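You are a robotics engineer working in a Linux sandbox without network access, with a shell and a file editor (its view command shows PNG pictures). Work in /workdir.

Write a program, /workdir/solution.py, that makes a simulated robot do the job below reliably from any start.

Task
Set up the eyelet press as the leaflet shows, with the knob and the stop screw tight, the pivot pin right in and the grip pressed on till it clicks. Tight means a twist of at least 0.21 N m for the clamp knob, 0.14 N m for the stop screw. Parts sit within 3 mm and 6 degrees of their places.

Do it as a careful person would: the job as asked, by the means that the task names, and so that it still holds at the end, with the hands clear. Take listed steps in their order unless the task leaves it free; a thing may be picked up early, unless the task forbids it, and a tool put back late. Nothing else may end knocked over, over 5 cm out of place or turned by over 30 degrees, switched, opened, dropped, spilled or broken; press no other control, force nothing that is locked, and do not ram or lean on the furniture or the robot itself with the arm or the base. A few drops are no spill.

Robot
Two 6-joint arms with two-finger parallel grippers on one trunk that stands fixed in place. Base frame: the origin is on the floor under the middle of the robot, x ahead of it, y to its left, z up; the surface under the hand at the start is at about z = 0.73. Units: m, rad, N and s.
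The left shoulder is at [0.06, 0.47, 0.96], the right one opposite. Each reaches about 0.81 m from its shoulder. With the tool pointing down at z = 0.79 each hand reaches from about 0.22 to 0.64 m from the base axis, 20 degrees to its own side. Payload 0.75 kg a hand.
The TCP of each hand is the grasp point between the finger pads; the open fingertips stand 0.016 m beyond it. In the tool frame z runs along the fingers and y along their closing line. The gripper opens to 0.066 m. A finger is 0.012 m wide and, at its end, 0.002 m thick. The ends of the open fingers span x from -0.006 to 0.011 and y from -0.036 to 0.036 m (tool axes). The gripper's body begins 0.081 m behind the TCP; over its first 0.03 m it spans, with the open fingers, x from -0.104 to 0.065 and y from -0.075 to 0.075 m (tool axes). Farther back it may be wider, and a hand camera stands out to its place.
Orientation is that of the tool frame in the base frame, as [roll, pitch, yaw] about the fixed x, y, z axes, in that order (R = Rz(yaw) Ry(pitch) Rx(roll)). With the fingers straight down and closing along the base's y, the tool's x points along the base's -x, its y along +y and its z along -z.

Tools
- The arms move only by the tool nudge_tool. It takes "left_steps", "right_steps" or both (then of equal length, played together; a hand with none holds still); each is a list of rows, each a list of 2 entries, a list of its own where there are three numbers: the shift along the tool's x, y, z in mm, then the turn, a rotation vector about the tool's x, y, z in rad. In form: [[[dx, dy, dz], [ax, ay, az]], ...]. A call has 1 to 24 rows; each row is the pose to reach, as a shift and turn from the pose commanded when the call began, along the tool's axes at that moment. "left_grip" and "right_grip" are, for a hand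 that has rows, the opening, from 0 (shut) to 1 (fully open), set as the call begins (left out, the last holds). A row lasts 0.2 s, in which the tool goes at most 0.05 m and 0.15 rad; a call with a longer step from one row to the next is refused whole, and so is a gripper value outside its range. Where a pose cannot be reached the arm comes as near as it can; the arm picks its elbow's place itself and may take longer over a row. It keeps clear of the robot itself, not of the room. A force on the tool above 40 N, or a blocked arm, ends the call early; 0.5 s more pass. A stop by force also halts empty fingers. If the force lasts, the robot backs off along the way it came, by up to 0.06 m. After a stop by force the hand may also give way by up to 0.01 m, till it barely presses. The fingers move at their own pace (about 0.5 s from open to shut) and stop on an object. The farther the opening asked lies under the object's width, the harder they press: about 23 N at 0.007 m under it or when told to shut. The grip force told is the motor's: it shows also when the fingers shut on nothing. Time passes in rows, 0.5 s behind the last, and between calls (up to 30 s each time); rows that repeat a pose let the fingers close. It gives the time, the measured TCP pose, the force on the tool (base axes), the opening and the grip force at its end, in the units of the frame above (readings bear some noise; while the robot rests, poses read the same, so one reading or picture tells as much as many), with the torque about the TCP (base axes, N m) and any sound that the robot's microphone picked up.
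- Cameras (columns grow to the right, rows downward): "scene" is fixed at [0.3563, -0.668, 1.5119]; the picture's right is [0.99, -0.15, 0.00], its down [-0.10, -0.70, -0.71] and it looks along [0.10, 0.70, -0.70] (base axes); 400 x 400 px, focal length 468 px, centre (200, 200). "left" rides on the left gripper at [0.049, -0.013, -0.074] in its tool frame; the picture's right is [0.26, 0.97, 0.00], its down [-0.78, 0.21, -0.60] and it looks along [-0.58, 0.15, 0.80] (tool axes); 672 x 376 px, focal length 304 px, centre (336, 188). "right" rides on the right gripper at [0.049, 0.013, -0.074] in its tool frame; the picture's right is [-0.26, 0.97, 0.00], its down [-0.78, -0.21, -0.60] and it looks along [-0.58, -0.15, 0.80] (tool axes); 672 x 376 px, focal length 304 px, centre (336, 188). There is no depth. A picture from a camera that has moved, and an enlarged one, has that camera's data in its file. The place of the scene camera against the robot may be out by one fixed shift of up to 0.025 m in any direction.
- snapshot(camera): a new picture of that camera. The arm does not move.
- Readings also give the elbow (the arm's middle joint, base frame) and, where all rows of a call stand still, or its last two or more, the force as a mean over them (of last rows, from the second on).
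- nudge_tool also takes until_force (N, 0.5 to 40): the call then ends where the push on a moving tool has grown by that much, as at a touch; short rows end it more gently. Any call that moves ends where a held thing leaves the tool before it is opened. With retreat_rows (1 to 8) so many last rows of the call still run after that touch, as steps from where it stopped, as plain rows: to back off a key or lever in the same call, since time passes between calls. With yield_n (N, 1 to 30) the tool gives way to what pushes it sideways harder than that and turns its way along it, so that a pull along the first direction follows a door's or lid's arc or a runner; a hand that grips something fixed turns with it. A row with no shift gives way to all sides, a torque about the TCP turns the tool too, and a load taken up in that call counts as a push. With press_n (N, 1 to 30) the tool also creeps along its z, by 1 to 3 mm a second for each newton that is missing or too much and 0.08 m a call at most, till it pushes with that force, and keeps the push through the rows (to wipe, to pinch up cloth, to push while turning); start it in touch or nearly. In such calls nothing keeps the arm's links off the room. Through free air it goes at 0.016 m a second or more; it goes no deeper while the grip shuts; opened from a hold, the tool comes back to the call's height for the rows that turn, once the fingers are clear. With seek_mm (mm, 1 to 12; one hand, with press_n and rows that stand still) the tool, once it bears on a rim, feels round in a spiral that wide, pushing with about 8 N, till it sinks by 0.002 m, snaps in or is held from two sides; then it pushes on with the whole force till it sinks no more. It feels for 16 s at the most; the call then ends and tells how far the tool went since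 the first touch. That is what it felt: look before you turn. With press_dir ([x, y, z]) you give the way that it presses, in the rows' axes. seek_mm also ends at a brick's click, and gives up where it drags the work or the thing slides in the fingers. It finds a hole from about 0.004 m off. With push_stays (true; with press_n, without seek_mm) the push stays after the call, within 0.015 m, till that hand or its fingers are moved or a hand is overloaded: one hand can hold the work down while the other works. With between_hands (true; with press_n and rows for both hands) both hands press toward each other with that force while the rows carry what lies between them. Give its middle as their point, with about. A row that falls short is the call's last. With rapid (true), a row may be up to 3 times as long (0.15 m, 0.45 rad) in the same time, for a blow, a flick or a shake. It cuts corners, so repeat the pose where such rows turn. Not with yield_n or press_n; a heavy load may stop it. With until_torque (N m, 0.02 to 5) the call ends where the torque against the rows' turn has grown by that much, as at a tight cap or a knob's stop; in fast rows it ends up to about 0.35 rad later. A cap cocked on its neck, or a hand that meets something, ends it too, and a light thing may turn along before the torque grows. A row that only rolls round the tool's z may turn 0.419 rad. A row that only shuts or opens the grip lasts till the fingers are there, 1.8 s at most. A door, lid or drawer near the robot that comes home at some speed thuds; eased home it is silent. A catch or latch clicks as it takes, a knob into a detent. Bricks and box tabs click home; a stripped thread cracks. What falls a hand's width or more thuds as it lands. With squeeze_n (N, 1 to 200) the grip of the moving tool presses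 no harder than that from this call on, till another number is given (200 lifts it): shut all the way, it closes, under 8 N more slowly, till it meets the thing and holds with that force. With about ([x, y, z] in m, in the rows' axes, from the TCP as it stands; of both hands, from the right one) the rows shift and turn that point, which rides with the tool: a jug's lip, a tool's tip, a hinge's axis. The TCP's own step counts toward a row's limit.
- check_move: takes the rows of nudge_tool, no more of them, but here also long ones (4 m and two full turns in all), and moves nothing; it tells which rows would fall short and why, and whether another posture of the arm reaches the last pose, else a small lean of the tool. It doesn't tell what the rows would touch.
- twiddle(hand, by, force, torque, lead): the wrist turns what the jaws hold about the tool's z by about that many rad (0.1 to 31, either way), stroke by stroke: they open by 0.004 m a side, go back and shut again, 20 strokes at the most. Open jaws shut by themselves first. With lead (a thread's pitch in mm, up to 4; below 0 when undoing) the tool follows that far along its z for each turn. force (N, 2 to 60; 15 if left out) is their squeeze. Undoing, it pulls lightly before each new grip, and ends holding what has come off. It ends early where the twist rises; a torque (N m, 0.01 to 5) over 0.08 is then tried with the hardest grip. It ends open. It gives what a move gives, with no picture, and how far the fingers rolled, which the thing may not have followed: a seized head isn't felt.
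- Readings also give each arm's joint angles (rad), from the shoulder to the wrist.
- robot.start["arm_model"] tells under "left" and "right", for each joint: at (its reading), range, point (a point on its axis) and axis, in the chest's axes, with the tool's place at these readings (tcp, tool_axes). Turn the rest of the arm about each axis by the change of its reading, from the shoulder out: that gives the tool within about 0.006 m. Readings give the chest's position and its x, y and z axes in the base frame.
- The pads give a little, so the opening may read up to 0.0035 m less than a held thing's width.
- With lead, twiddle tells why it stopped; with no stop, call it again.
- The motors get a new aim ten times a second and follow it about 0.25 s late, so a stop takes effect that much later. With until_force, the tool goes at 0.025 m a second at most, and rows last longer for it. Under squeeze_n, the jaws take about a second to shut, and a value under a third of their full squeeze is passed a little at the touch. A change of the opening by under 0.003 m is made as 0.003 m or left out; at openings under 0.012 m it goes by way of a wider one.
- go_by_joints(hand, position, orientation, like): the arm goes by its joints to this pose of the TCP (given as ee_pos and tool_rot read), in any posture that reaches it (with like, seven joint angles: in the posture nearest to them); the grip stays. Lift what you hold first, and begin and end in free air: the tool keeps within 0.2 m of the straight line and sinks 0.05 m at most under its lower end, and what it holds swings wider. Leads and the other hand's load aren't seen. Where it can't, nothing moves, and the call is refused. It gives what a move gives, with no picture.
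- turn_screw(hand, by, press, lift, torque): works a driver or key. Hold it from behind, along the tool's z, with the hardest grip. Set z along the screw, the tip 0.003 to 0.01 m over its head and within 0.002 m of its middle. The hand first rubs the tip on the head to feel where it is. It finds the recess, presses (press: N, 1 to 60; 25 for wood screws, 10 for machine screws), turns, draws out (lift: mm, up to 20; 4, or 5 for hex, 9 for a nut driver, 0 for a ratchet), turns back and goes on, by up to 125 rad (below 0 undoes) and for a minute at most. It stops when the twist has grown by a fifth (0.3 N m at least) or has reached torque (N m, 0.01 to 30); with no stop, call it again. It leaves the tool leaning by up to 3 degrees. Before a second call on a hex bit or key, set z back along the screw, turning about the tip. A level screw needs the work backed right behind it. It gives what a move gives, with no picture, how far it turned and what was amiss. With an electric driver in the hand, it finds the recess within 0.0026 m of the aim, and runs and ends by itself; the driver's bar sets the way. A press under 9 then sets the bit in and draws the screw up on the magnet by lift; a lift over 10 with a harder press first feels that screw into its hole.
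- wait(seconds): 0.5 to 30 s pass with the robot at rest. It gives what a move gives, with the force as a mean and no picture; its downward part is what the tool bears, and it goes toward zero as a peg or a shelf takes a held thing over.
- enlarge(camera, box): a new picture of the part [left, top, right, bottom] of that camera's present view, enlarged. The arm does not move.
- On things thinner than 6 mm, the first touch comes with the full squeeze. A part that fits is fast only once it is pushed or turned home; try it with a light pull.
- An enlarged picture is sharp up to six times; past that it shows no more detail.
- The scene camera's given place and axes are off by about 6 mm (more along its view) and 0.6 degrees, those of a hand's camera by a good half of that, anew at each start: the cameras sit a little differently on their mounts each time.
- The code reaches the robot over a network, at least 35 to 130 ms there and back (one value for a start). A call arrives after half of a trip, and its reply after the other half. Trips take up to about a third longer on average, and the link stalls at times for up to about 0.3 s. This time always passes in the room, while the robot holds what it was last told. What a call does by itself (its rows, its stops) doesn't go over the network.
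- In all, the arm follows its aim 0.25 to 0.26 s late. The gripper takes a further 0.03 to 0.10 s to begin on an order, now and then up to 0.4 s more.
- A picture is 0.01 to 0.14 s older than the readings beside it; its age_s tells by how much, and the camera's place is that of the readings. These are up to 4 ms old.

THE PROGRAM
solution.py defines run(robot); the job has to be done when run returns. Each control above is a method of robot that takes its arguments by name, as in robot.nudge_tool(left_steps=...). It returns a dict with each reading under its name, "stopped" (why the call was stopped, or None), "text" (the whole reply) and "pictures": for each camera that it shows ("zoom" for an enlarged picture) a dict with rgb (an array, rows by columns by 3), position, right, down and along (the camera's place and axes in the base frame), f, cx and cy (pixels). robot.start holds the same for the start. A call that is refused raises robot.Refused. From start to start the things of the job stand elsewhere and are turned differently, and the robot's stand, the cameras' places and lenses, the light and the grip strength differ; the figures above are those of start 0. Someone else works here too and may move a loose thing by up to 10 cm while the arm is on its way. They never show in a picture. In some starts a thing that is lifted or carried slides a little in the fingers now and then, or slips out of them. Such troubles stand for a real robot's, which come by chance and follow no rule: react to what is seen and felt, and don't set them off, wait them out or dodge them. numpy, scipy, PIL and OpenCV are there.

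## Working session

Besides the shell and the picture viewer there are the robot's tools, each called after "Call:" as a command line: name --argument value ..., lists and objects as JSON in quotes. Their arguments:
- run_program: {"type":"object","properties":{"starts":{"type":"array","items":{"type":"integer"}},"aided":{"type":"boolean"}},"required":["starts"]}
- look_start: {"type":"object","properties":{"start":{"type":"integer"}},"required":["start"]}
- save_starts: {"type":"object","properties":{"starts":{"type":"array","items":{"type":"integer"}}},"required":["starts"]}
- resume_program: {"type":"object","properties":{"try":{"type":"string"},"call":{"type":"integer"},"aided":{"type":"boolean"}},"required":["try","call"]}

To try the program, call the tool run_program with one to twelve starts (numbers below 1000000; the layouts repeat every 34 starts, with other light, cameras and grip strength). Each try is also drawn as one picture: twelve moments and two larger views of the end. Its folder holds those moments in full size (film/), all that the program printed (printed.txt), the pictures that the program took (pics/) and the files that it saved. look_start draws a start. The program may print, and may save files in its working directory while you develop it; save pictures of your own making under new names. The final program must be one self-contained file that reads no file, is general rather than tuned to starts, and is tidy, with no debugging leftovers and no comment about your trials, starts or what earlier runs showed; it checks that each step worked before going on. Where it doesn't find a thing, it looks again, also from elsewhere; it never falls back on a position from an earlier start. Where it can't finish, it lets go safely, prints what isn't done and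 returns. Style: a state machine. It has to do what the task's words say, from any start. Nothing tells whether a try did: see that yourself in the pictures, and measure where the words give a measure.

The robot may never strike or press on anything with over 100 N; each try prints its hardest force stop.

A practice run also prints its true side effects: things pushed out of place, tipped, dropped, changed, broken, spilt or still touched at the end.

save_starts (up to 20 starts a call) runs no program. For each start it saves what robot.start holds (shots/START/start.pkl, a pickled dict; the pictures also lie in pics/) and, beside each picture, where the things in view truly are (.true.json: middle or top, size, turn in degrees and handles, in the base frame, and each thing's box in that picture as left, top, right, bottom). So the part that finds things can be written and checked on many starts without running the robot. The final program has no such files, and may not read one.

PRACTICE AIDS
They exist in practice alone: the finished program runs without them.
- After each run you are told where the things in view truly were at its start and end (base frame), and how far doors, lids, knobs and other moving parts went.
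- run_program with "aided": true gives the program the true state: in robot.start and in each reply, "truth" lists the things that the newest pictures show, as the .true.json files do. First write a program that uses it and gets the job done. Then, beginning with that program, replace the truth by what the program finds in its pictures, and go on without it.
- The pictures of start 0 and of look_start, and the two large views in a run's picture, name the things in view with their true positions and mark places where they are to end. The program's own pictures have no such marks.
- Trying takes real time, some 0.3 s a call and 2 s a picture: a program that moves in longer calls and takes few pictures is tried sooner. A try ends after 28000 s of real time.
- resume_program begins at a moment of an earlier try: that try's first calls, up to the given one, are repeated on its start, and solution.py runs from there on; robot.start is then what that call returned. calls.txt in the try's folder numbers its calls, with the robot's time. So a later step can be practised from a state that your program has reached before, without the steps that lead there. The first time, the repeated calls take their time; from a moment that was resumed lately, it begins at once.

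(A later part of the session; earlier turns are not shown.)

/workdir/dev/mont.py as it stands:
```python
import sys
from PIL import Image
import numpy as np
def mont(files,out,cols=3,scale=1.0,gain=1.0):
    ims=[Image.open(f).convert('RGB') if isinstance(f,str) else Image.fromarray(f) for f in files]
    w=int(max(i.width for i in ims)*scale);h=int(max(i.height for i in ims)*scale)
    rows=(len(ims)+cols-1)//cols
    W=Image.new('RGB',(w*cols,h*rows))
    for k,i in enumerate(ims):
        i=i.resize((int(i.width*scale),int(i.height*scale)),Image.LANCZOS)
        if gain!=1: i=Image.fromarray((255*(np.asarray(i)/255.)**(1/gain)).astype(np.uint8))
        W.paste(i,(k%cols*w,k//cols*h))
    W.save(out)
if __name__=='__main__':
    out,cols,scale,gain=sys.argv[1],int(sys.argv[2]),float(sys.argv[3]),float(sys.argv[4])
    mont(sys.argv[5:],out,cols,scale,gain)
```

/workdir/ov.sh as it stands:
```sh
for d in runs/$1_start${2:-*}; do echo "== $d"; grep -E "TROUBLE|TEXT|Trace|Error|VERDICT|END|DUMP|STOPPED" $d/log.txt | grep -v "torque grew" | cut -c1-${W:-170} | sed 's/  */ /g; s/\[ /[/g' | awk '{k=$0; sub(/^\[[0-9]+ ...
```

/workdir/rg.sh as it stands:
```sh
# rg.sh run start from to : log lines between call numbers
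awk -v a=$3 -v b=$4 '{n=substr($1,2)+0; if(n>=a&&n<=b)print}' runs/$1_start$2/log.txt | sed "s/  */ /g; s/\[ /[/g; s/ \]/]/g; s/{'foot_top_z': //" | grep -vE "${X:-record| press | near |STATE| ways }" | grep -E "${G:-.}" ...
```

```bash
cd /workdir && sed -n 234,411p src/i_sight.py
```

```text
    def record(self, name, fit):
        """Keeps a sight of a resting thing, joined with the last one and set down on what it lies on."""
        fit = Fit(fit.T, loosened(fit.info, 0.0003, 0.004), fit.support, fit.count)
        if name in self.things and name in self.certainty:
            fit = fused(fit, Fit(self.things[name], loosened(self.certainty[name], 0.001, 0.008)))
        T, centre = fit.T, middle(name, fit.T)
        for axis in T[:3, :3].T[::-1][:3 if name in ("shoe", "lever") + BOARDS else 1]:
            square = EZ * np.sign(axis[2]) if abs(axis[2]) > 0.7 else unit(axis * (1, 1, 0))
            turn = swing(axis, square)
            if norm(turn) < (8 * DEG if abs(axis[2]) > 0.7 and name != "lever" else 2 * DEG):
                T = turned(T, turn, centre)
                if abs(axis[2]) > 0.7:
                    break
        fall = floor_under(centre, self.obstacles([name])) - lowest(name, T)
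        cover = np.linalg.inv(fit.info)
        if abs(fall) > 0.002 + min(2 * math.sqrt(cover[2, 2]), 0.004) and name not in BOARDS:
            fall = max(BENCH_Z - lowest(name, T), 0)
        T = shifted(T, cover[:3, 2] / (cover[2, 2] + 0.0002 ** 2) * fall)
        note("record", name, merit(fit), middle(name, T) / MM, T[:3, 2], fall / MM)
        self.things[name], self.certainty[name] = T, fit.info

    def credit(self, hand, name, fit, view):
        """The merit of a fit, less where things do not usually lie.

        It has none if it is of the wrong colour, is inside another thing, or would do as well farther along some straight edges.
        """
        centre, low, others = middle(name, fit.T), lowest(name, fit.T), self.obstacles((name,) + ZONES)
        share = colour_share(name, fit.T, view, self.neutral[hand])
        clash = name not in BOARDS and any(shape.distance(apply(inv(T), [centre]))[0] < 0 for shape, T in others
                                           if shape not in map(SHAPES.get, BOARDS))
        height = low - storey(centre, others)
        aloft = min(abs(height), abs(low - floor_under(centre, others))) > 0.0045 and name not in BOARDS + tuple(STOWED)
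        beyond = any(SHAPES[zone].distance(apply(inv(self.things[zone]), [centre]))[0] < 0 for zone in ("backdrop", "leaflet"))
        note("try", name, merit(fit), fit.count, share, clash, aloft, beyond, centre / MM, (low - BENCH_Z) / MM)
        if name in ("ram", "lever"):
            along = [shifted(fit.T, fit.T[:3, 2] * SHAPES[name].radius * d) for d in (-0.4, 0.4)]
            rivals = [fit_edges(SHAPES[name], T, [view], spread(0.0003, 0.003), others, (1.3,)) for T in along]
            clash |= max(rival.support for rival in rivals) > 0.9 * fit.support
        if clash or share < (0.2 if name == "pin" else 0.4) or not -0.016 < height < 0.045:
            return 0.0
        return merit(fit) - 0.08 * aloft - 0.08 * beyond - 0.03 * (name == "die")

    def leads(self, hand, view, name):
        """Pixels of a picture where something that is not yet known might be that thing."""
        press, found = self.calibration.press, []
        if TINTS[name] is not STEEL:
            known = self.screens(hand, () if name in BOARDS else BOARDS + ("press",))
            mask = tinted(name, cv2.blur(view.rgb, (3, 3)), self.neutral[hand]) & ~view.fingers() & ~view.cover(known, 2)
            mask &= darker(view) if name in ("knob", "grip", "shoe") else True
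            area = (SHAPES[name].radius * view.f / (view.T[2, 3] - BENCH_Z)) ** 2
            found = [uv for uv, size in blobs(mask, 0.12 * area, 5) if size < 6 * area]
        if TINTS[name] is STEEL or name in ("shoe", "knob"):
            found += list(oddities(view, self.screens(hand), press)[:5])
        spots = [view.on_level(uv, BENCH_Z + 0.015) for uv in found]
        return [spot for spot in spots if on_workplace(apply(inv(press), spot)) and norm(spot - view.T[:3, 3]) < 0.55][:7]

    def scan(self, hand, view, names):
        """Searches a picture for things, enlarging the small ones; gives (name, fit) pairs, the likeliest first."""
        others, enlarged, found = self.screens(hand), [], []
        for name in names:
            radius = SHAPES[name].radius
            for spot in self.leads(hand, view, name):
                if sum(norm(spot - place) < 0.015 for tried, place in self.dead_ends if tried == name) > 1:
                    continue
                close = view if radius > 0.03 else next((v for place, v in enlarged if norm(place - spot) < 0.01), None)
                if close is None:
                    close = self.look(hand, spot, 0.045)
                    enlarged.append((spot, close))
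                fit = recognise(name, close, spot, min(radius, 0.09), others)
                show(name + "_try", close, [(SHAPES[name], fit.T)], others)
                credit = self.credit(hand, name, fit, close)
                if credit > 0.4:
                    found.append((credit, (name, fit)))
                if credit > 0.6:
                    break
                self.dead_ends.append((name, spot))
        return best_of(found, 12)

    def confirm(self, name, fit, hints=()):
        """Goes to where a thing seemed to be and recognises it afresh; the hints are further poses worth trying."""
        shape, spot = SHAPES[name], middle(name, fit.T)
        hand = nearer_hand(spot)
        self.park(OTHER[hand])
        for _ in range(2):
            side = EZ + (0.3 if name in BOARDS else 0.7) * unit((SHOULDER[hand] - spot) * (1, 1, 0))
            if not self.visit(hand, spot, 0.2 + 1.4 * shape.radius, side, without=BOARDS + ("shoe",)):
                return False
            view, others = self.look(hand, spot, shape.radius * 1.3 + 0.02), self.screens(hand)
            rivals = [n for n in next((kin for kin in (BOARDS, ("die", "knob")) if name in kin), [name]) if n not in self.things]
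            fits = {n: recognise(n, view, spot, 0.012 + shape.radius * 0.6, others, [fit.T, *hints] * (n == name)) for n in rivals}
            credit, name = max((self.credit(hand, n, fits[n], view), n) for n in rivals)
            fit, spot = fits[name], middle(name, fits[name].T)
            show(name + "_conf", view, [(SHAPES[name], fit.T)], others)
            if credit < 0.43:
                return False
            outline, before = apply(fit.T, SHAPES[name].P[::20]), self.screens(hand, BOARDS) * (name not in BOARDS)
            if credit > 0.54 and view.open_to(outline).mean() > 0.75 and view.open_to(outline, before).mean() > 0.6:
                self.record(name, fit)
                for part, (board, T) in STOWED.items():
                    if board == name:
                        self.things.setdefault(part, self.things[name] @ T)
                return True
        return False

    def survey(self, names, centre, spread_by, views=14):
        """Looks about the bench, first round a centre, until the things are found; gives those that were not."""
        self.dead_ends = []
        pictures = itertools.islice(self.roam(centre, spread_by), views)
        while missing := [name for name in names if name not in self.things]:
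            hand, view = next(pictures, (None, None))
            if view is None:
                break
            show("survey", view)
            for name, fit in self.scan(hand, view, missing):
                if name not in self.things:
                    self.confirm(name, fit)
        return missing

    def in_sight(self, hand, name):
        """Whether a hand's camera has a thing in view; the lever has to show both its ends, or its length tells nothing."""
        T = self.things[name]
        ends = middle(name, T) + np.outer((-1, 1), T[:3, 2]) * SHAPES[name].radius * (name == "lever")
        return all(abs(x) < 0.95 * z and abs(y) < 0.52 * z for x, y, z in apply(inv(self.arms[hand].camera()), ends))

    def sharpen(self, hand, name):
        """Looks closely at a resting thing; tells whether it is still about where it was."""
        shape, T, others = SHAPES[name], self.things[name], self.screens(hand, [name])
        view = self.look(hand, middle(name, T), shape.radius + 0.018)
        rough = view.crop(middle(name, T), shape.radius + 0.02, 2200)
        starts, fits = lookalikes(name, T), []
        for start in starts + [slid(rough, shape, S, 18, others)[1] for S in starts]:
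            start = fit_edges(shape, start, [rough], looseness(name, start, 0.003, 0.002, 0.03), others, (4, 3, 2), most=300).T
            fits.append(fit_edges(shape, start, [view], looseness(name, start, 0.003, 0.002, 0.03), others, (3, 2, 1.3)))
        note("  ways", name, [round(merit(f), 2) for f in fits])
        fit = max(fits, key=lambda f: standing(name, f, T) - 5 * norm(middle(name, f.T) - middle(name, T)))
        if merit(fit) < 0.62 and not (name in STOWED and merit(fit) > 0.45):
            again = recognise(name, view, middle(name, T), 0.02, others)
            if merit(again) > merit(fit) + 0.07 and self.credit(hand, name, again, view) > 0.5:
                fit = again
        show("sharp_" + name, view, [(shape, fit.T)], others)
        if merit(fit) > 0.42:
            self.record(name, fit)
        return merit(fit) > 0.42

    def inspect(self, hand, view=None):
        """Measures how a part sits in the fingers, but for the lever's slide and roll; tells whether it was made out there."""
        arm, (name, held) = self.arms[hand], self.held[hand]
        shape = SHAPES[name]
        view = view or self.look(hand, middle(name, arm.tool() @ held), shape.radius + 0.014)
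        tool, others = arm.tool(), self.screens(hand, [name])

        def refit(T, widths):
            prior = spread((0.003, 0.0006, 0.003), (0.03, 0.2, 0.03), tool[:3, :3])
            slide, spin = np.r_[T[:3, 2], 0, 0, 0], np.r_[0, 0, 0, T[:3, 2]]
            if name == "lever":
                prior = prior + np.outer(slide, slide) / 0.0002 ** 2 + np.outer(spin, spin) / 0.001 ** 2
            if name in SPINS:
                prior = np.linalg.inv(np.linalg.inv(prior) + np.outer(spin, spin) * 0.6 ** 2)
            return fit_edges(shape, T, [view], pinned(prior, T, apply(tool, PINCH)), others, widths, most=400)

        T = tool @ held
        starts = lookalikes(name, T) if name == "shoe" else [T]
        fits = [refit(S, widths) for S in starts for widths in ((12, 7, 4, 2.5, 2), (4, 2.5, 2))]
        note("  ways held", name, [round(merit(f), 2) for f in fits])
        fit = max(fits, key=lambda f: standing(name, f, T))
        if merit(fit) < 0.6:
            rough, reach = view.crop(apply(tool, PINCH), 2 * shape.radius + 0.01, 2500), 40 if name == "lever" else 90
            starts = [turned(T, tool[:3, 1] * a * DEG, apply(tool, PINCH)) for a in range(-reach, reach + 1, 5)]
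            starts = best_of([slid(rough, shape, S, 20, others) for S in starts], 5)
            again = max((refit(S, (7, 4, 2.5, 2)) for S in starts), key=merit)
            fit = again if merit(again) > merit(fit) + 0.03 else fit
        now = inv(tool) @ fit.T
        note("inspect", name, merit(fit), fit.count, (middle(name, now) - middle(name, held)) / MM, swing(held[:3, 2], now[:3, 2]) / DEG, arm.width / MM)
        show("held_" + name, view, [(shape, fit.T)], others)
        seen = merit(fit) > 0.35 + min(0.6 * norm(swing(held[:3, 2], now[:3, 2])), 0.15)
        if seen:
            self.held[hand], self.certainty[name] = (name, now), fit.info
        return seen
```

```bash
cd /workdir && G="lever" X="STATE|near|gauge" W=170 bash rg.sh 054 136 600 675; echo; grep -h "gripped lever" runs/05[0134]_start*/log.txt runs/049_start*/log.txt | awk '{printf "%s ", $4}'; echo; G="PLAN|gripped|TROUBLE|ways lever|MOVED" W=120 X=zzz bash rg.sh 054 136 767 1380
```

```text
[606] PLAN lever r c0.2+1.3 t0 | r c10.4+1.3 t52 | r c2.9+2.3 t10 | r c3.0+2.3 t91
[609] ways lever [np.float64(0.92), np.float64(0.93)]
[609] record lever 0.93 [569.96 -230.95 762.89] [0.7 -0.72 -0.02] 0
[619] gripped lever 11.9 24.5
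[621] ways held lever [np.float64(0.79), np.float64(0.79)]
[621] inspect lever 0.785 232 [-0.13 -0.04 3.27] [-0. -1.43 -0.79] 11.9
[621] PLAN lever r c9.7+0.0 t52 | r c2.9+2.3 t10 | r c3.0+2.3 t91
[627] ways held lever [np.float64(0.77), np.float64(0.77)]
[627] inspect lever 0.771 236 [-0.06 -0.09 0.54] [-0.01 -0.36 0.13] 11.9
[631] MOVED lever by [6.78 2.46 -10.] tilt 87 90 since 630
[635] ways lever [np.float64(0.27), np.float64(0.73)]
[635] record lever 0.733 [386.78 38.92 736.96] [-0.54 0.84 0.] 1.19
[669] PLAN lever r c3.4+2.3 t7 | r c3.6+2.3 t90
[674] ways lever [np.float64(0.72), np.float64(0.77)]
[674] record lever 0.774 [386.82 38.44 736.95] [-0.54 0.84 0.] -0.222

11.8 15.4 11.9 11.8 11.9 11.9 11.8 12 11.8 12 15.6 15.6 11.9 11.6 11.8 11.9 15.5 11.8 11.8 15.6 11.9 11.9 15.5 11.9 11.9 15.4 11.6 12 11.9 11.8 11.8 11.8 11.8 11.9 11.9 11.9 11.9 11.9 0 0 15.8 11.8 15.6 12 12 11.9 11.9 15.6 12 12 11.9 11.9 11.9 11.9 11.9 15.7 12 15.6 12 15.5 12 12 11.9 11.8 11.8 11.9 12 12 11.9 11.8 11.8 11.9 11.9 15.4 
[767] TROUBLE the lever does not go in 
[782] MOVED lever by [-1.21 -0.74 -17.] tilt 79 90 since 781
[785] ways lever [np.float64(0.61), np.float64(0.7)]
[785] PLAN lever r c4.1+2.3 t10 | r c3.3+2.3 t91
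[787] ways lever [np.float64(0.66), np.float64(0.66)]
[790] TROUBLE the right arm cannot follow a line 
[792] PLAN lever r c4.0+3.3 t11 | r c3.4+3.3 t91
[794] ways lever [np.float64(0.69), np.float64(0.69)]
[799] MOVED lever by [3.62 2.21 0.] tilt 90 90 since 798
[799] gripped lever 11.9 24.4
[801] PLAN lever r c2.4+0.0 t90
[882] TROUBLE the lever does not go in 
[896] MOVED lever by [0.47 1.94 -16.] tilt 79 90 since 895
[899] ways lever [np.float64(0.56), np.float64(0.72)]
[899] PLAN pin l c0.9+0.0 t5 | l c1.7+1.1 t15 | l c1.0+1.1 t46
[908] MOVED pin by [2.39 5.59 -4.] tilt 86 81 since 907
[910] PLAN pin 
[910] TROUBLE there is no way to handle the pin 
[910] PLAN pin l c1.3+0.9 t10 | l c0.2+0.9 t36
[917] gripped pin 16.6 23.7
[919] PLAN lever r c4.1+3.3 t11 | r c3.7+3.3 t90
[924] ways lever [np.float64(0.65), np.float64(0.67)]
[934] MOVED lever by [2.18 0.5 2.] tilt 90 90 since 933
[934] gripped lever 11.9 24.2
[936] PLAN lever r c2.5+0.0 t90
[1013] TROUBLE the lever does not go in 
[1029] MOVED lever by [-9.69 -1.77 -14.] tilt 80 90 since 1028
[1030] MOVED lever by [-5.57 -1.74 -4.] tilt 90 90 since 1029
[1033] ways lever [np.float64(0.5), np.float64(0.49)]
[1033] PLAN lever r c4.0+3.8 t12 | r c3.8+3.8 t90
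[1035] ways lever [np.float64(0.48), np.float64(0.49)]
[1038] MOVED lever by [2.41 1.47 0.] tilt 90 90 since 1037
[1044] MOVED lever by [10.4 4.68 0.] tilt 90 90 since 1043
[1044] gripped lever 0 17.3
[1044] TROUBLE the fingers missed the lever 
[1047] MOVED lever by [-9.69 -1.77 0.] tilt 90 90 since 1046
[1048] PLAN lever r c4.3+3.8 t12 | r c4.2+3.8 t91
[1050] ways lever [np.float64(0.51), np.float64(0.54)]
[1054] MOVED lever by [1.44 1.71 0.] tilt 90 90 since 1053
[1060] MOVED lever by [13.78 5.92 0.] tilt 90 90 since 1059
[1060] gripped lever 0 19
[1060] TROUBLE the fingers missed the lever 
[1063] MOVED lever by [-14.28 -3.74 0.] tilt 90 90 since 1062
[1064] PLAN pin l c0.5+0.0 t15 | l c1.1+2.5 t5 | l c0.4+2.5 t30
[1072] MOVED pin by [-0.24 -0.97 -1.] tilt 85 81 since 1071
[1074] PLAN pin l c1.0+2.5 t9 | l c0.4+2.5 t30
[1084] gripped pin 16.6 23.7
[1086] PLAN lever r c4.7+4.8 t13 | r c3.4+4.8 t91
[1091] ways lever [np.float64(0.51), np.float64(0.8)]
[1091] TROUBLE the lever lies otherwise than was thought 
[1092] PLAN lever r c5.9+1.9 t6 | r c3.9+1.9 t90
[1094] ways lever [np.float64(0.88), np.float64(0.88)]
[1104] MOVED lever by [2.18 0.5 0.] tilt 90 90 since 1103
[1104] gripped lever 15.8 23.9
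[1106] PLAN lever r c3.9+0.0 t90
[1127] PLAN pin l c0.3+0.0 t30
[1151] MOVED lever by [-0.24 -0.97 -5.] tilt 87 91 since 1150
[1152] MOVED lever by [-6.07 0.44 0.] tilt 91 90 since 1151
[1182] PLAN grip r c0.6+0.0 t10 | r c0.2+0.0 t18
[1191] gripped grip 20.9 23.6
[1193] PLAN grip r c0.2+0.0 t18
[1257] MOVED lever by [2.18 0.5 0.] tilt 91 91 since 1256
[1267] MOVED grip by [-102.5 94.87 -167.] tilt 90 90 since 1266
[1268] MOVED grip by [-1.44 -1.71 0.] tilt 90 90 since 1267
[1293] TROUBLE the grip is not in its seat 
[1313] PLAN grip r c1.5+1.0 t0 | r c0.2+1.0 t15
[1320] gripped grip 20.9 24
[1322] PLAN grip r c0.2+0.0 t15
[1346] TROUBLE the left arm was stopped: a pose was out of reach 
[1348] MOVED lever by [-2.92 0.71 0.] tilt 91 90 since 1347
[1352] MOVED lever by [2.92 -0.71 0.] tilt 90 91 since 1351
[1354] TROUBLE the right arm was stopped: it ended far from its aim 
[1370] TROUBLE 'grip' Traceback (most recent call last):
```

```bash
cd /workdir && W=120 X="record| press |STATE| ways |inspect" bash rg.sh 054 136 1193 1270 | cut -c1-110
```

```text
[1193] PLAN grip r c0.2+0.0 t18
[1199] gauge swing 0.245 34 [-0. -0. 0.59] [0.2 0.19 0.16 0.12 0.09 0.09 0.11 0.09 0.1 0.24 0.24 0.24 0.17 0.1
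[1199] near right lever 0.39 53 [1.87 -2.34 0.11] [0.23 0.14 1.72]
[1199] near right grip 0.759 469 [0.01 -0.01 -0.04] [0.17 0.11 0.92]
[1199] drift [-0. 0. 0.] off [-1.47 -0. -1.09]
[1204] near left lever 0.582 83 [-3.71 -1.19 2.12] [2.76 0.34 1.28]
[1204] near left grip 0.652 329 [-2.73 1.17 -0.19] [2.25 0.31 1.07]
[1204] drift [-0.09 -2.61 1.94] off [-1.38 -0. -3.04]
[1208] step 28.8 0 33.1 [1.4 -0.06 0.29]
[1209] step 28.8 4 32.6 [1.98 -0.09 0.39]
[1211] gauge swing 0.225 34 [-0. -0. 1.97] [0.15 0.18 0.19 0.19 0.16 0.14 0.08 0.08 0.08 0.09 0.09 0.14 0.22 0
[1211] near right lever 0.125 51 [-0.36 -4.59 0.] [0.66 0.32 6.29]
[1211] near right grip 0.758 475 [0.01 -0. -0.08] [0.17 0.11 0.92]
[1211] drift [-0. 0. 0.] off [3.87 -0. 2.3]
[1213] near left lever 0.618 81 [-2. -0.17 2.89] [2.79 0.33 1.29]
[1213] near left grip 0.712 325 [-2.98 1.32 0.29] [2.32 0.31 1.04]
[1213] drift [0.91 -1.36 2.64] off [2.96 -0. -0.35]
[1215] step 28.8 0 34.3 [2.39 -0.11 0.45]
[1216] step 28.8 4 34 [2.65 -0.12 0.45]
[1218] gauge swing 0.272 36 [0.01 0. 2.65] [0.15 0.16 0.18 0.18 0.16 0.13 0.12 0.07 0.08 0.08 0.1 0.1 0.11 0.2
[1218] near right lever 0.09 53 [-1.37 -0.44 -0.13] [0.51 0.53 6.39]
[1218] near right grip 0.759 476 [0.01 -0. -0.07] [0.17 0.11 0.92]
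[1218] drift [-0. 0. 0.] off [4.61 -0. 2.26]
[1220] near left lever 0.614 77 [-0.96 0.2 3.41] [2.79 0.33 1.28]
[1220] near left grip 0.704 317 [-2.94 1.08 0.2] [2.33 0.3 1.04]
[1220] drift [1.63 -0.63 3.36] off [2.97 -0. -1.09]
[1222] step 28.8 0 35 [2.19 -0.1 0.2]
[1223] step 28.8 4 34.6 [2.69 -0.12 0.26]
[1225] gauge swing 0.232 33 [0.01 0. 3.04] [0.18 0.2 0.21 0.19 0.12 0.12 0.12 0.05 0.05 0.06 0.06 0.06 0.08 0.
[1225] near right lever 0.0784 50 [-0.4 -0.45 -0.12] [0.89 0.76 9.01]
[1225] near right grip 0.753 478 [0.01 -0. -0.06] [0.17 0.11 0.92]
[1225] drift [-0. 0. 0.] off [3.86 -0. 2.7]
[1227] near left lever 0.632 79 [-0.42 0.49 3.69] [2.79 0.32 1.28]
[1227] near left grip 0.68 327 [-2.61 1.35 0.27] [2.34 0.31 1.04]
[1227] drift [1.79 -0.59 3.59] off [2.06 -0. -0.89]
[1231] step 28.8 0 34.9 [0.23 -0.01 -0.91]
[1232] step 28.8 4 34.6 [0.18 -0. -0.95]
[1234] gauge swing 0.204 29 [0.01 0. 3.36] [0.15 0.15 0.2 0.17 0.15 0.1 0.04 0.03 0.05 0.06 0.05 0.08 0.08 0.0
[1234] near right lever 0.0682 50 [0.56 -0.15 0.07] [1.18 0.87 10.04]
[1234] near right grip 0.749 475 [0.02 -0.01 -0.07] [0.17 0.11 0.92]
[1234] drift [-0. 0. 0.] off [2.39 -0. 0.57]
[1236] near left lever 0.615 74 [0.09 0.51 3.7] [2.84 0.33 1.3]
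[1236] near left grip 0.702 324 [-2.97 1.21 0.06] [2.31 0.31 1.06]
[1236] drift [2.35 -0.29 3.97] off [0.04 -0. -3.4]
[1238] step 28.8 0 35.2 [1.15 -0.05 -0.03]
[1239] step 28.8 4 34.9 [0.78 -0.03 0.01]
[1241] gauge swing 0.198 42 [-0. -0. -4.79] [0.2 0.18 0.16 0.13 0.03 0.03 0.03 0. 0. 0.03 0.04 0.04 0.05 0.08 
[1241] near right lever 0.0526 49 [1.57 0.41 0.44] [1.31 0.88 8.43]
[1241] near right grip 0.742 477 [0.02 -0.01 -0.07] [0.17 0.11 0.92]
[1241] drift [-0. 0. 0.] off [-0.69 -0. 4.58]
[1243] near left lever 0.59 74 [0.63 0.8 4.] [2.89 0.33 1.32]
[1243] near left grip 0.701 329 [-2.9 1.37 0.05] [2.28 0.32 1.02]
[1243] drift [2.71 -0.1 4.32] off [-3.4 -0. 0.27]
[1247] step 28.8 0 35.3 [-0.21 0.01 0.34]
[1248] step 28.8 4 35.1 [0.67 -0.03 0.49]
[1250] gauge swing 0.191 41 [-0. -0. -3.41] [0.19 0.17 0.19 0.19 0.18 0.14 0.13 0.12 0.02 0.01 0.05 0.05 0.06 
[1250] near right lever 0.0617 46 [2.66 0.12 0.36] [2.26 1.96 21.13]
[1250] near right grip 0.754 472 [-0. -0. -0.02] [0.17 0.11 0.92]
[1250] drift [0. 0. 0.] off [4.93 -0. 2.58]
[1252] near left lever 0.608 75 [0.97 0.96 4.21] [2.86 0.32 1.3]
[1252] near left grip 0.708 326 [-2.87 1.31 -0.13] [2.34 0.31 1.04]
[1252] drift [3.05 0.13 4.68] off [1.87 -0. -2.1]
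[1254] step 28.8 0 29.1 [-0.43 0.02 0.93]
[1255] step 22.6 0 23 [-0.83 0.04 -0.27]
[1256] step 16.5 0 17.3 [-0.77 0.04 -0.21]
[1257] MOVED lever by [2.18 0.5 0.] tilt 91 91 since 1256
[1257] step 0 4 11.8 [2.41 -0.11 -0.25]
[1258] step 0 8 11.3 [2.45 -0.11 -0.27]
[1259] step 0 11 11.1 [2.46 -0.11 -0.27]
[1260] STOPPED nudge_tool stopped in row 4 (right hand): the force on the tool passed its limit at 40 N (the r
[1262] step 0 14 11.3 [2.76 -0.14 3.81]
[1267] MOVED grip by [-102.5 94.87 -167.] tilt 90 90 since 1266
[1267] TEXT ['heard: thud']
[1268] MOVED grip by [-1.44 -1.71 0.] tilt 90 90 since 1267
```

```bash
cd /workdir && D=runs/054_start136/dbg; ls $D | awk -F_ '$1>=1150 && $1<=1204' | tr '\n' ' '; G="seated|TRUE" X=zzz W=150 bash rg.sh 054 136 1140 1182; rm -f pics/m1.png; python dev/mont.py pics/m1.png 2 1 1 $D/1199_*near_lever* $D/1204_*near_lever* $D/1250_*near_lever* $D/1252_*near_lever* 
```

```text
1160_361_seated_lever.jpg 1163_362_seated_pin.jpg 1182_363_seated_pin.jpg 1185_364_sharp_grip.jpg 1187_365_sharp_grip.jpg 1193_366_held_grip.jpg 1196_367_press.jpg 1197_368_held_grip.jpg 1199_369_held_grip.jpg 1199_370_near_lever.jpg 1199_371_near_grip.jpg 1204_372_near_lever.jpg 1204_373_near_grip.jpg [1147] seated pin 0.773 359 [-0.34 0.31 -0.19] [0.37 -1.53 1.64] 0.463
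[1147] TRUE pin [-4.3 42.29 164.48] yaw -76 tilt 90 
[1160] seated lever 0.819 1297 [0.06 -0.07 0.08] [0.24 0.06 -2.52] 0.858
[1160] TRUE lever [1.17 -41.29 164.51] yaw 102.0 tilt 90 
[1163] seated pin 0.759 333 [-0.71 0.2 0.19] [0.26 -1.07 0.03] 0.607
[1163] TRUE pin [-4.33 42.34 164.52] yaw -79 tilt 91 
[1182] seated pin 0.784 286 [-0.13 0.4 0.22] [0.22 -0.89 -0.72] 0.534
[1182] TRUE pin [-4.32 42.38 164.56] yaw -78 tilt 91 
```

View /workdir/pics/m1.png

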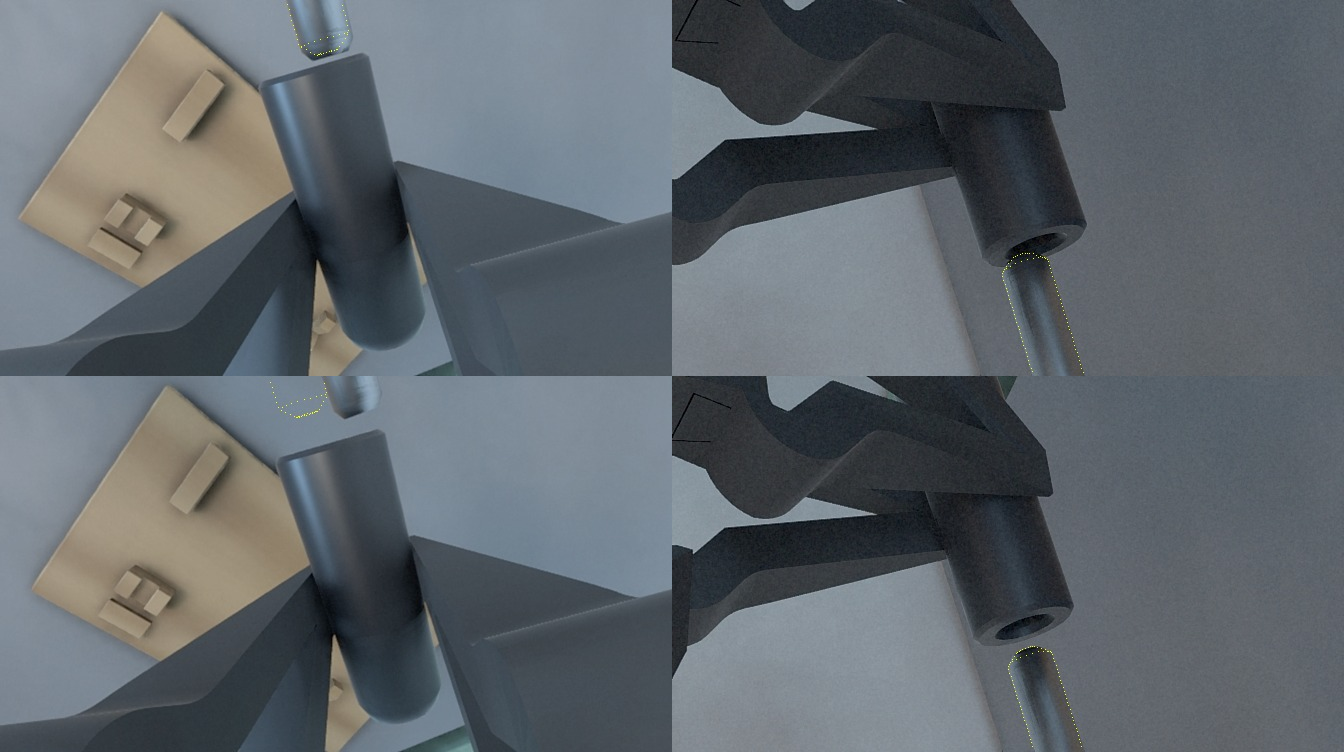

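```bash
cd /workdir && for d in runs/05[0134]_start* runs/049_start*; do awk -v d=$(basename $d) '/STATE inserting grip/{f=1;n=0;s=""} f&&/gauge swing/&&n<1{g=$4"/"$5} f&&/near (right|left) lever/{ if(n<3)s=s" "substr($3,1,1)$5"/"$6; n++} f&&/step 28.8 0 /{a++} /STATE releasing grip/&&f{print d, "att",a,"g",g,s; f=0;a=0}' $d/log.txt; done | cut -c1-90; sed -n 28,80p src/j_hold.py
```

```text
050_start68 att 1 g 0.236/34  r0.447/50
050_start71 att 1 g 0.76/115  r0.734/178
050_start72 att 1 g 0.79/123  r0.813/194
050_start74 att 1 g 0.727/117  r0.726/180
050_start76 att 2 g 0.749/119  r0.721/178 r0.675/163 l0.711/221
050_start77 att 1 g 0.764/129  r0.708/200
050_start78 att 1 g 0.507/110  r0.773/173
050_start79 att 2 g 0.778/130  r0.766/206 r0.742/213 l0.61/196
050_start82 att 1 g 0.779/120  r0.731/186
050_start84 att 1 g 0.784/124  r0.764/195
051_start104 att 1 g 0.737/118  r0.686/178
051_start107 att 4 g 0.296/39  r0.465/57 r0.377/48 l0.716/220
051_start108 att 1 g 0.759/120  r0.754/183
051_start69 att 1 g 0.716/119  r0.688/173
051_start73 att 1 g 0.316/39  r0.428/53
051_start75 att 1 g 0.683/98  r0.73/139
051_start80 att 1 g 0.735/147  r0.692/219
051_start81 att 1 g 0.719/134  r0.712/206
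051_start83 att 1 g 0.805/135  r0.782/209
051_start85 att 2 g 0.812/130  r0.807/202 r0.815/202 l0.598/204
051_start86 att 1 g 0.753/121  r0.752/188
051_start87 att 1 g 0.45/52  r0.498/61
054_start136 att 7 g 0.245/34  r0.39/53 l0.582/83 r0.125/51
054_start136 att 1 g 0.221/28  r0.344/39 l0.717/153
054_start138 att 1 g 0.766/126  r0.739/194
054_start140 att 1 g 0.777/125  r0.753/197
054_start141 att 1 g 0.335/45  r0.456/58
054_start143 att 1 g 0.619/100  r0.575/147
054_start147 att 1 g 0.779/123  r0.717/190
054_start152 att 1 g 0.81/121  r0.725/188
054_start175 att 1 g 0.291/33  r0.404/51
049_start34 att 1 g 0.322/43  r0.503/60
049_start35 att 1 g 0.805/122  r0.737/191
049_start38 att 1 g 0.801/127  r0.73/197
049_start41 att 2 g 0.717/87  r0.757/131 r0.751/129 l0.755/205
049_start43 att 1 g 0.767/132  r0.716/208
049_start46 att 1 g 0.769/128  r0.739/198
049_start48 att 1 g 0.777/120  r0.694/181
049_start49 att 1 g 0.753/129  r0.714/201
049_start51 att 1 g 0.818/135  r0.785/209
049_start52 att 2 g 0.664/119  r0.677/181 r0.698/174 l0.778/193
049_start53 att 1 g 0.283/40  r0.496/56
049_start73 att 1 g 0.304/36  r0.446/54
         "grip": Seat("lever", FORWARD, (0, -95.5, 164), EY, 38, 33.3, 18.5)}
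# Where each part may be pinched: how far along it (mm), its width there (mm), and the cost of that choice.
PINCHES = {"shoe": [(-50, 29.8, 0), (-60, 29.8, 2), (-35, 29.8, 0), (-20, 29.8, 1)],
           "die": [(15, 22, 0), (17.5, 22, 0.5), (12, 22, 1.5), (4, 12.3, 4)],
           "knob": [(32.5, 27.2, 0), (35.5, 27.2, 1.5), (29, 27.2, 2), (11, 5.4, 7)],
           "screw": [(28, 21.2, 0), (31, 21.2, 2), (15, 10.5, 5)], "spring": [(17, 21.5, 0)],
           "ram": [(105, 26, 0), (70, 13.9, 4)], "lever": [(78, 12.1, 0), (92, 12.1, 3), (82, 15.3, 1), (95, 15.3, 2)],
           "pin": [(39.5, 17.8, 0), (43, 17.8, 1.5)], "grip": [(31, 21.3, 0), (42, 21.3, 2)]}
REARS = {"shoe": pose(rot(-EY * 90 * DEG), (-0.086, 0, 0.005)), "pin": pose(None, (0, 0, 0.047)), "grip": pose(None, (0, 0, 0.064))}
END_ON = {"shoe": 0, "spring": 0, "die": 1, "lever": 20}
DEPTHS = {"shoe": (13,), "lever": (7, 11.5, 13.5)}


class Hold:
    """A way to hold a part: the part's pose G in the tool's frame, and its width between the fingers.

    A hold that is only planned has to leave some leeway, since it will come out a little differently.
    """

    def __init__(self, G, width, cost=0.0, firm=False, planned=True):
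        self.G, self.width, self.cost, self.firm = G, width, cost, firm
        self.slack, self.least = (0.0, 0.001) if planned else (-0.05, -0.0003)


@lru_cache(maxsize=None)
def holds(name):
    """The ways to pinch a part; those in which the hand's camera misses its leading end, or sees it end on, cost more."""
    found = []
    for (along, width, cost), lean in itertools.product(PINCHES[name], [*range(-170, 171, 10)] + [-55, 55] * (name == "die")):
        for depth, yaw in itertools.product(DEPTHS.get(name, (7, 11.5)), (0,) if name in TURNED else (0, math.pi)):
            R, pinch = tool_axes(yaw, lean * DEG), np.array([0, 0, along], float)
            if name == "lever":
                R = rot(EZ * 90 * DEG * (width > 13)) @ LEVEL @ R
            if name == "shoe":
                pinch = np.array([along, 0, 3.5 * math.cos(lean * DEG) + 5.6 * abs(math.sin(lean * DEG)) + 2.9])
            G = inv(pose(R, (pinch - R @ (2.2, 0, depth)) * MM))
            balls = hand_balls("left", round(width) + 2)
            gaps = SHAPES[name].distance(apply(inv(G), balls[:, :3])) - balls[:, 3] + 0.0025 * (balls[:, 3] > 0.0025)
            if (name in TURNED or abs(lean) <= 70) and gaps.min() > 0:
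                tip = apply(inv(CAMERA["left"]), G[:3, 3] + G[:3, 0] * 0.02 * (name == "shoe"))
                aspect = math.acos(abs(unit(PINCH - CAMERA["left"][:3, 3]) @ G[:3, 2])) / DEG
                blind = 4 * (abs(tip[1]) > 0.55 * tip[2]) + np.interp(aspect, (12, 25), (END_ON.get(name, 5), 0))
                ideal = 70 if name in ("pin", "grip") else 0
                found.append(Hold(G, width * MM, cost + blind + 0.2 * (depth - 7) + ((abs(lean) - ideal) / 70) ** 2,
                                  cost == 0 and depth == 7 and abs(lean) <= 70))
    return found


def flipped(T):
    """The spring's pose, end for end."""
    return T @ pose(rot(EX * math.pi), (0, 0, 0.026))
```

```bash
cd /workdir && sed -n 22,132p src/i_sight.py; ls runs/054_start136/pics | tail -3; ls runs/054_start136/pics | wc -l; sed -n 1197,1205p runs/054_start136/calls.txt | cut -c1-150
```

```text
    def obstacles(self, without=()):
        known = dict(self.things)
        if self.calibration.press is None:
            known["unknown"] = pose(None, MIDDLE)
        else:
            known["press"] = self.calibration.press
        return [(SHAPES[name], T) for name, T in known.items() if name not in without]

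    def held_points(self, hand):
        if hand not in self.held:
            return None
        name, T = self.held[hand]
        return apply(T, SHAPES[name].P[::len(SHAPES[name].P) // 120])

    def body(self, hand):
        return body_balls(hand, self.arms[hand].angles(), self.arms[hand].width, self.held_points(hand))

    def space(self, hand):
        width = self.arms[hand].width if hand in self.held else max(self.arms[hand].width, self.arms[hand].opening)
        return Space(hand, self.obstacles(), width, self.held_points(hand), self.body(OTHER[hand]))

    def withdraw(self, hand):
        """Goes out of a tight spot in a straight line, as far as the arm can, with the fingers open unless they carry a part."""
        if hand in self.way_out:
            arm, (T, shift, opening) = self.arms[hand], self.way_out.pop(hand)
            if hand not in self.held and arm.told < opening:
                arm.relax()
                arm.grip(opening)
            left = norm(shift) - gap(T, arm.tool())[0] @ unit(shift)
            for length in np.arange(left, 0.004, -0.01):
                with contextlib.suppress(Trouble):
                    arm.line(shifted(arm.tool(), unit(shift) * length), pace=0.01, free=False)
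                    return

    def travel(self, hand, q, margin=0.025):
        """Takes an arm to a posture through free space, more slowly with a part in hand; fingers that lack room open only there."""
        arm, opening = self.arms[hand], self.arms[hand].opening
        self.withdraw(hand)
        if opening > arm.told and self.space(hand).room(arm.angles()) < 0.004:
            arm.opening = arm.told
        path = None if q is None else self.space(hand).route(arm.angles(), q, margin)
        if path is None:
            raise Trouble("the " + hand + " arm finds no free way")
        arm.follow(path, 0.02 if hand in self.held else 0.035)
        if opening > arm.opening:
            arm.grip(opening)

    def waiting(self, hand):
        """A posture out of the other arm's way; a hand that carries something stays low over the bench."""
        for z, x in itertools.product((0.08, 0.12, 0.18) * (hand in self.held), (-0.08, -0.02, -0.14)):
            spot = apply(self.calibration.press, (x, -0.27 * SIDE[hand], z))
            q = inverse(hand, pose(tool_axes(heading(spot - SHOULDER[hand]), 0.15), spot))
            if comfortable(q) and self.space(hand).room(q) > 0.025:
                return q
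        return PARKED

    def park(self, hand):
        if hand != self.steadying and norm(self.arms[hand].angles() - self.waiting(hand)) > 0.2:
            self.travel(hand, self.waiting(hand))

    def look(self, hand, point=None, radius=0.05):
        """A picture from a hand's camera, enlarged round a point if one is given."""
        arm = self.arms[hand]
        if point is None:
            picture = self.robot.snapshot(camera=hand)["pictures"][hand]
        else:
            lens = self.robot.start["pictures"][hand]
            size, c = np.array(lens["rgb"].shape[1::-1]), apply(inv(arm.camera()), point)
            depth = max(c[2], 0.02)
            span = np.rint(size * np.clip(2 * radius * lens["f"] / depth / size[1], 1 / 6, 1))
            corner = np.clip(np.rint(np.array([lens["cx"], lens["cy"]]) + lens["f"] * c[:2] / depth - span / 2), 0, size - span)
            picture = self.robot.enlarge(camera=hand, box=np.r_[corner, corner + span].astype(int).tolist())["pictures"]["zoom"]
        arm.read_camera(picture)
        return View(picture, arm.camera(), [(jaws_shape(arm.width), inv(self.calibration.mount[hand]))])

    def screens(self, hand, without=()):
        """Everything that may stand between a hand's camera and what it looks at."""
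        other = self.arms[OTHER[hand]]
        held = [(SHAPES[name], self.arms[h].tool() @ T) for h, (name, T) in self.held.items() if name not in without]
        solid = self.obstacles(tuple(without) + ZONES)
        return solid + held + [(jaws_shape(other.width), other.tool()), (SHAPES["palm"], other.tool())]

    def vantage(self, hand, point, distance, side=EZ, firmness=3.0, without=(), room=0.035):
        """A posture from which the hand's camera sees a point, as nearly as may be from that side."""
        mount, here, options = self.calibration.mount[hand], self.arms[hand].angles(), []
        gaze = unit((0.5 * SIDE[hand], -0.3, 1) if hand in self.held else (0, -0.22, 1))
        for _ in range(1500):
            R = tool_axes(heading(point - SHOULDER[hand]) + self.rng.uniform(-1.7, 1.7), self.rng.uniform(-0.6, 1.6))
            R = R @ rot(EZ * self.rng.normal() * 0.8)
            sight, stretch = R @ mount[:3, :3] @ gaze, self.rng.uniform(-0.1, 0.9) ** 3
            q = inverse(hand, pose(R, point - R @ mount[:3, 3] - sight * distance * (1 + stretch)))
            if comfortable(q, 0.05):
                options.append((firmness * norm(sight + unit(side)) + 2 * stretch + 0.25 * norm(q - here), q))
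        space, screens = self.space(hand), self.screens(hand, without) + [STAND]
        around = point + np.vstack([np.eye(3), -np.eye(3)[:2]]) * 0.006
        for _, q in sorted(options, key=lambda option: option[0]):
            eye = (forward(hand, q) @ mount)[:3, 3]
            if space.room(q) > room and not any(s.hides(apply(inv(T), around), apply(inv(T), eye), 0).any() for s, T in screens):
                return q
        return None

    def visit(self, hand, *args, **options):
        """Takes a hand to a vantage, with empty fingers open so that they hide little; tells whether there was one."""
        self.withdraw(hand)
        if hand not in self.held:
            self.arms[hand].opening = OPEN
        q = self.vantage(hand, *args, **options)
        if q is not None:
            self.travel(hand, q)
        return q is not None

990_zoom.png
995_zoom.json
995_zoom.png
1008
1197 3072.8 s enlarge
1198 3074.5 s nudge_tool
1199 3074.7 s enlarge
1200 3081.4 s nudge_tool
1201 3086.9 s nudge_tool
1202 3087.8 s nudge_tool
1203 3087.9 s enlarge
1204 3088.1 s snapshot
1205 3089.7 s nudge_tool
```

```bash
cd /workdir && W=130 bash ov.sh 054 149 | head -30; grep -n "STATE inserting lever\|STATE inserting pin\|STATE releasing" runs/054_start149/log.txt | tail -5
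```

```text
== runs/054_start149
[73] DUMP sur real 115 robot 75
[307] STOPPED nudge_tool stopped in row 21 (left hand): the force on the tool passed its limit at 40 N (the readings are from afte
[605] TROUBLE the lever is not in its seat 
[653] TROUBLE the lever was not found 
   (x3)
[865] TROUBLE there is no way to handle the lever 
   (x4)
[871] STOPPED nudge_tool stopped in row 5 (left hand): the force on the tool passed its limit at 40 N (the readings are from after
[873] TROUBLE the left arm was stopped: the force on the tool passed its limit at 40 N (the readings are from after the stop) 
[879] STOPPED nudge_tool stopped in row 4 (left hand): the force on the tool passed its limit at 40 N (the readings are from after
[881] TROUBLE the left arm was stopped: the force on the tool passed its limit at 40 N (the readings are from after the stop) 
[881] TROUBLE there is no way to handle the lever 
   (x5)
[884] VERDICT shoe [-4 4 -1] die [-4 4 0] knob [-4 3 -1] screw [-3 4 0] spring [-4 4 -1] ram [-3 5 -1] lever [-37 45 -1
[884] END t 2722.2 {'shoe': 0.5, 'die': 0.25, 'knob': 0.25, 'screw': 0.25, 'spring': 0.25, 'ram': 0.25, 'lever': 22.25}
[884] DUMP end real 1775 robot 1397
379:[501] STATE releasing ram
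408:[532] STATE inserting lever
438:[556] STATE inserting pin
453:[568] STATE releasing pin
460:[576] STATE releasing lever
```

```bash
cd /workdir && W=130 X="record| press |STATE| ways " bash rg.sh 054 149 518 606; D=runs/054_start149/dbg; ls $D | awk -F_ '$1>=540 && $1<=590' | tr '\n' ' '
```

```text
[518] inspect pin 0.718 255 [-0.3 0. 0.16] [-0.08 0.53 -0.21] 16.6
[518] PLAN lever r c1.4+8.8 t50 | r c4.4+8.8 t47
[529] at part [0.15 0.87 -0.09]
[530] gripped lever 11.9 30.6
[532] inspect lever 0.765 358 [-3.16 -0.38 2.41] [0.13 -0.62 -0.11] 11.9
[532] PLAN lever r c1.5+0.0 t48
[537] inspect lever 0.759 354 [-0.12 0.24 -0.16] [-0.05 -0.77 0.03] 11.9
[539] inspect lever 0.739 346 [0.13 0.1 -0.16] [-0.12 0.67 0.1] 11.9
[539] near right lever 0.697 405 [-0.04 -0.3 -0.11] [0.32 1.26 1.5]
[539] drift [0. 0. 0.] off [-1.5 -0.58 -3.44]
[544] gauge 0.768 220 [-0.81 0.7 -1.36] [0.71 0.71 0.71 0.69 0.69 0.66 0.68 0.77 0.71 0.64 0.57 0.56 0.56 0.5 0.5]
[544] near left lever 0.807 320 [-1.05 0.05 -0.45] [1.56 0.25 1.75]
[544] drift [0.86 0.04 0.66] off [-2.34 -0.66 -3.91]
[548] step 19.5 0 20.1 [-0.77 0.18 1.05]
[549] step 12.3 0 13.2 [-0.17 0.33 1.95]
[550] step 5.17 0 5.77 [-0.27 0.22 1.32]
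[551] step -2 0 -0.145 [-0.09 0.15 0.9]
[552] inspect lever 0.727 352 [0.66 0.1 0.07] [-0.32 2.83 0.27] 11.9
[552] cradle [0.93 0.37 5.14]
[554] inspect lever 0.732 352 [0.06 0.01 -0.04] [-0.03 0.03 0.03] 11.9
[554] cradle [0.81 0.47 4.9]
[556] inspect lever 0.725 346 [-1.09 -0.1 1.53] [0.11 2.55 -0.12] 11.9
[556] cradle [-0.37 0.05 6.99]
[556] PLAN pin l c0.2+0.0 t25
[560] inspect pin 0.724 250 [0.06 0.03 -0.11] [0.05 -0.1 0.12] 16.6
[562] inspect pin 0.694 245 [-0. -0. -0.] [-0.01 0.01 -0.02] 16.6
[562] near left pin 0.657 303 [-0.09 0.01 0.11] [1.2 0.15 0.71]
[562] drift [0.11 0.1 -0.01] off [-0. 0.88 -0.1]
[563] step 24.5 0 24.8 [-0. 0.22 0.12]
[564] step 18.3 0 19.9 [-0. 0.16 -0.1]
[565] step 12.2 0 18.8 [-0. -1.32 -2.73]
[566] step 12.2 4 18.4 [-0. -1.47 -2.78]
[567] step 12.2 7 7.85 [-0. 0.83 1.65]
[568] step 6 0 7.07 [-0. 0.35 0.63]
[569] step 0 4 0.194 [-0. -0.24 -0.22]
[576] seated pin 0.692 398 [-0.65 0.25 0.22] [0.07 -0.78 0.15] 0.444
[576] TRUE pin [-13.18 48.09 163.4] yaw -84 tilt 91 
[580] MOVED lever by [-22.38 39.29 -129.] tilt 92 68 since 579
[581] MOVED lever by [-11.95 1.14 -12.] tilt 68 90 since 580
[587] seated lever 0.273 1271 [0.01 0.03 -0.01] [0.02 0. 0.9] 0.613
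[596] seated lever 0.3 1383 [0.04 0.09 0.02] [-1.57 -0.09 -1.25] 0.624
[605] seated lever 0.311 1384 [0.05 0.01 0.04] [0.05 0. -0.74] 0.793
[605] TRUE lever [-37.44 5.97 31.38] yaw -74 tilt 90 
[605] TROUBLE the lever is not in its seat 
0544_108_gauge.jpg 0544_109_near_press.jpg 0544_110_near_lever.jpg 0552_111_held_lever.jpg 0554_112_held_lever.jpg 0556_113_held_lever.jpg 0560_114_held_pin.jpg 0562_115_held_pin.jpg 0562_116_near_press.jpg 0562_117_near_pin.jpg 0576_118_seated_pin.jpg 0587_119_seated_lever.jpg 
```

```bash
cd /workdir && for d in runs/05[0134]_start* runs/049_start*; do awk -v d=$(basename $d) '/STATE inserting lever/{f=1;s="";a=0;p=0} f==1&&/step 19.5 0/{a++} f&&/cradle/{gsub(/[\[\]]/,""); s=s" "$5} f&&/STATE inserting pin/{f=2;s=s" |"} f==2&&/step 24.5 0/{p++} f==2&&/step [0-9.]+ 7 /{s=s" F7@"$3} /STATE releasing pin/&&f{print d, "L"a,"P"p,s; f=0}' $d/log.txt; done | cut -c1-120; grep -n -i "cheek\|clevis" src/c_models.py | head
```

```text
050_start68 L1 P1  -0.32 |
050_start71 L1 P1  -0.4 0.41 |
050_start72 L2 P1  1.02 2.88 1.5 0.55 |
050_start74 L1 P1  -0.03 |
050_start76 L1 P1  0.98 1.19 1.25 0.11 |
050_start77 L1 P1  -1.11 -0.37 |
050_start78 L1 P1  -0.8 -0.86 |
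050_start79 L1 P1  1. 0.83 |
050_start82 L1 P1  -0.71 -0.71 |
050_start84 L2 P1  -0.62 |
051_start104 L1 P1  -0.01 |
051_start107 L1 P1  0.24 |
051_start108 L1 P2  0.94 0.67 | F7@24.5 F7@12.2
051_start69 L1 P1  -0.1 |
051_start73 L1 P1  0.05 |
051_start75 L1 P1  1.01 0.65 |
051_start80 L1 P1  0.03 |
051_start81 L1 P1  0.37 |
051_start83 L3 P1  -0.31 |
051_start85 L2 P1  -0.52 |
051_start86 L2 P1  2.39 1.34 0.52 |
051_start87 L1 P1  0.09 |
054_start136 L1 P1  0.47 |
054_start138 L1 P1  1.7 1. 0.65 |
054_start140 L2 P1  1.45 0.41 |
054_start141 L1 P1  0.43 |
054_start143 L1 P2  1.09 -1.15 0.38 | F7@24.5
054_start147 L3 P1  -0.48 |
054_start149 L1 P1  5.14 4.9 6.99 | F7@12.2
054_start152 L1 P1  1.22 -1.05 2. 2.26 1.87 -0.27 |
054_start175 L1 P1  -0.77 -1.23 -1.33 -1.15 |
049_start34 L2 P1  -0.52 |
049_start35 L1 P1  -0.13 |
049_start38 L10 P2  0.73 1.14 1.4 1.26 1.08 | F7@12.2 2.79 1.77 1.85 2.57 4.03 0.94
049_start41 L4 P1  1.44 1.72 1.73 1.72 2. 1.78 1.72 1.81 1.7 1.87 0.13 |
049_start43 L2 P1  0.33 |
049_start46 L6 P1  0.77 0.99 0.85 |
049_start48 L1 P1  0.37 |
049_start49 L2 P1  0.66 |
049_start51 L1 P1  -0.66 |
049_start52 L1 P1  -0.59 |
049_start53 L1 P1  -0.64 |
049_start73 L2 P1  0.28 |
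46:    py, pz, cheek, slot, face, eye = V(44.05), V(163.91), V(15.94), V(6.47), V(14.45), V(4.44)
47:    outline = [(py - cheek, deck - 2), (py + cheek, deck - 2)] + arc(py, V(163.77), cheek, 0, 180, 16)
50:    s.slab(rect(-slot - 1, slot + 1, py + 9, py + cheek), deck, pz + 6)
```

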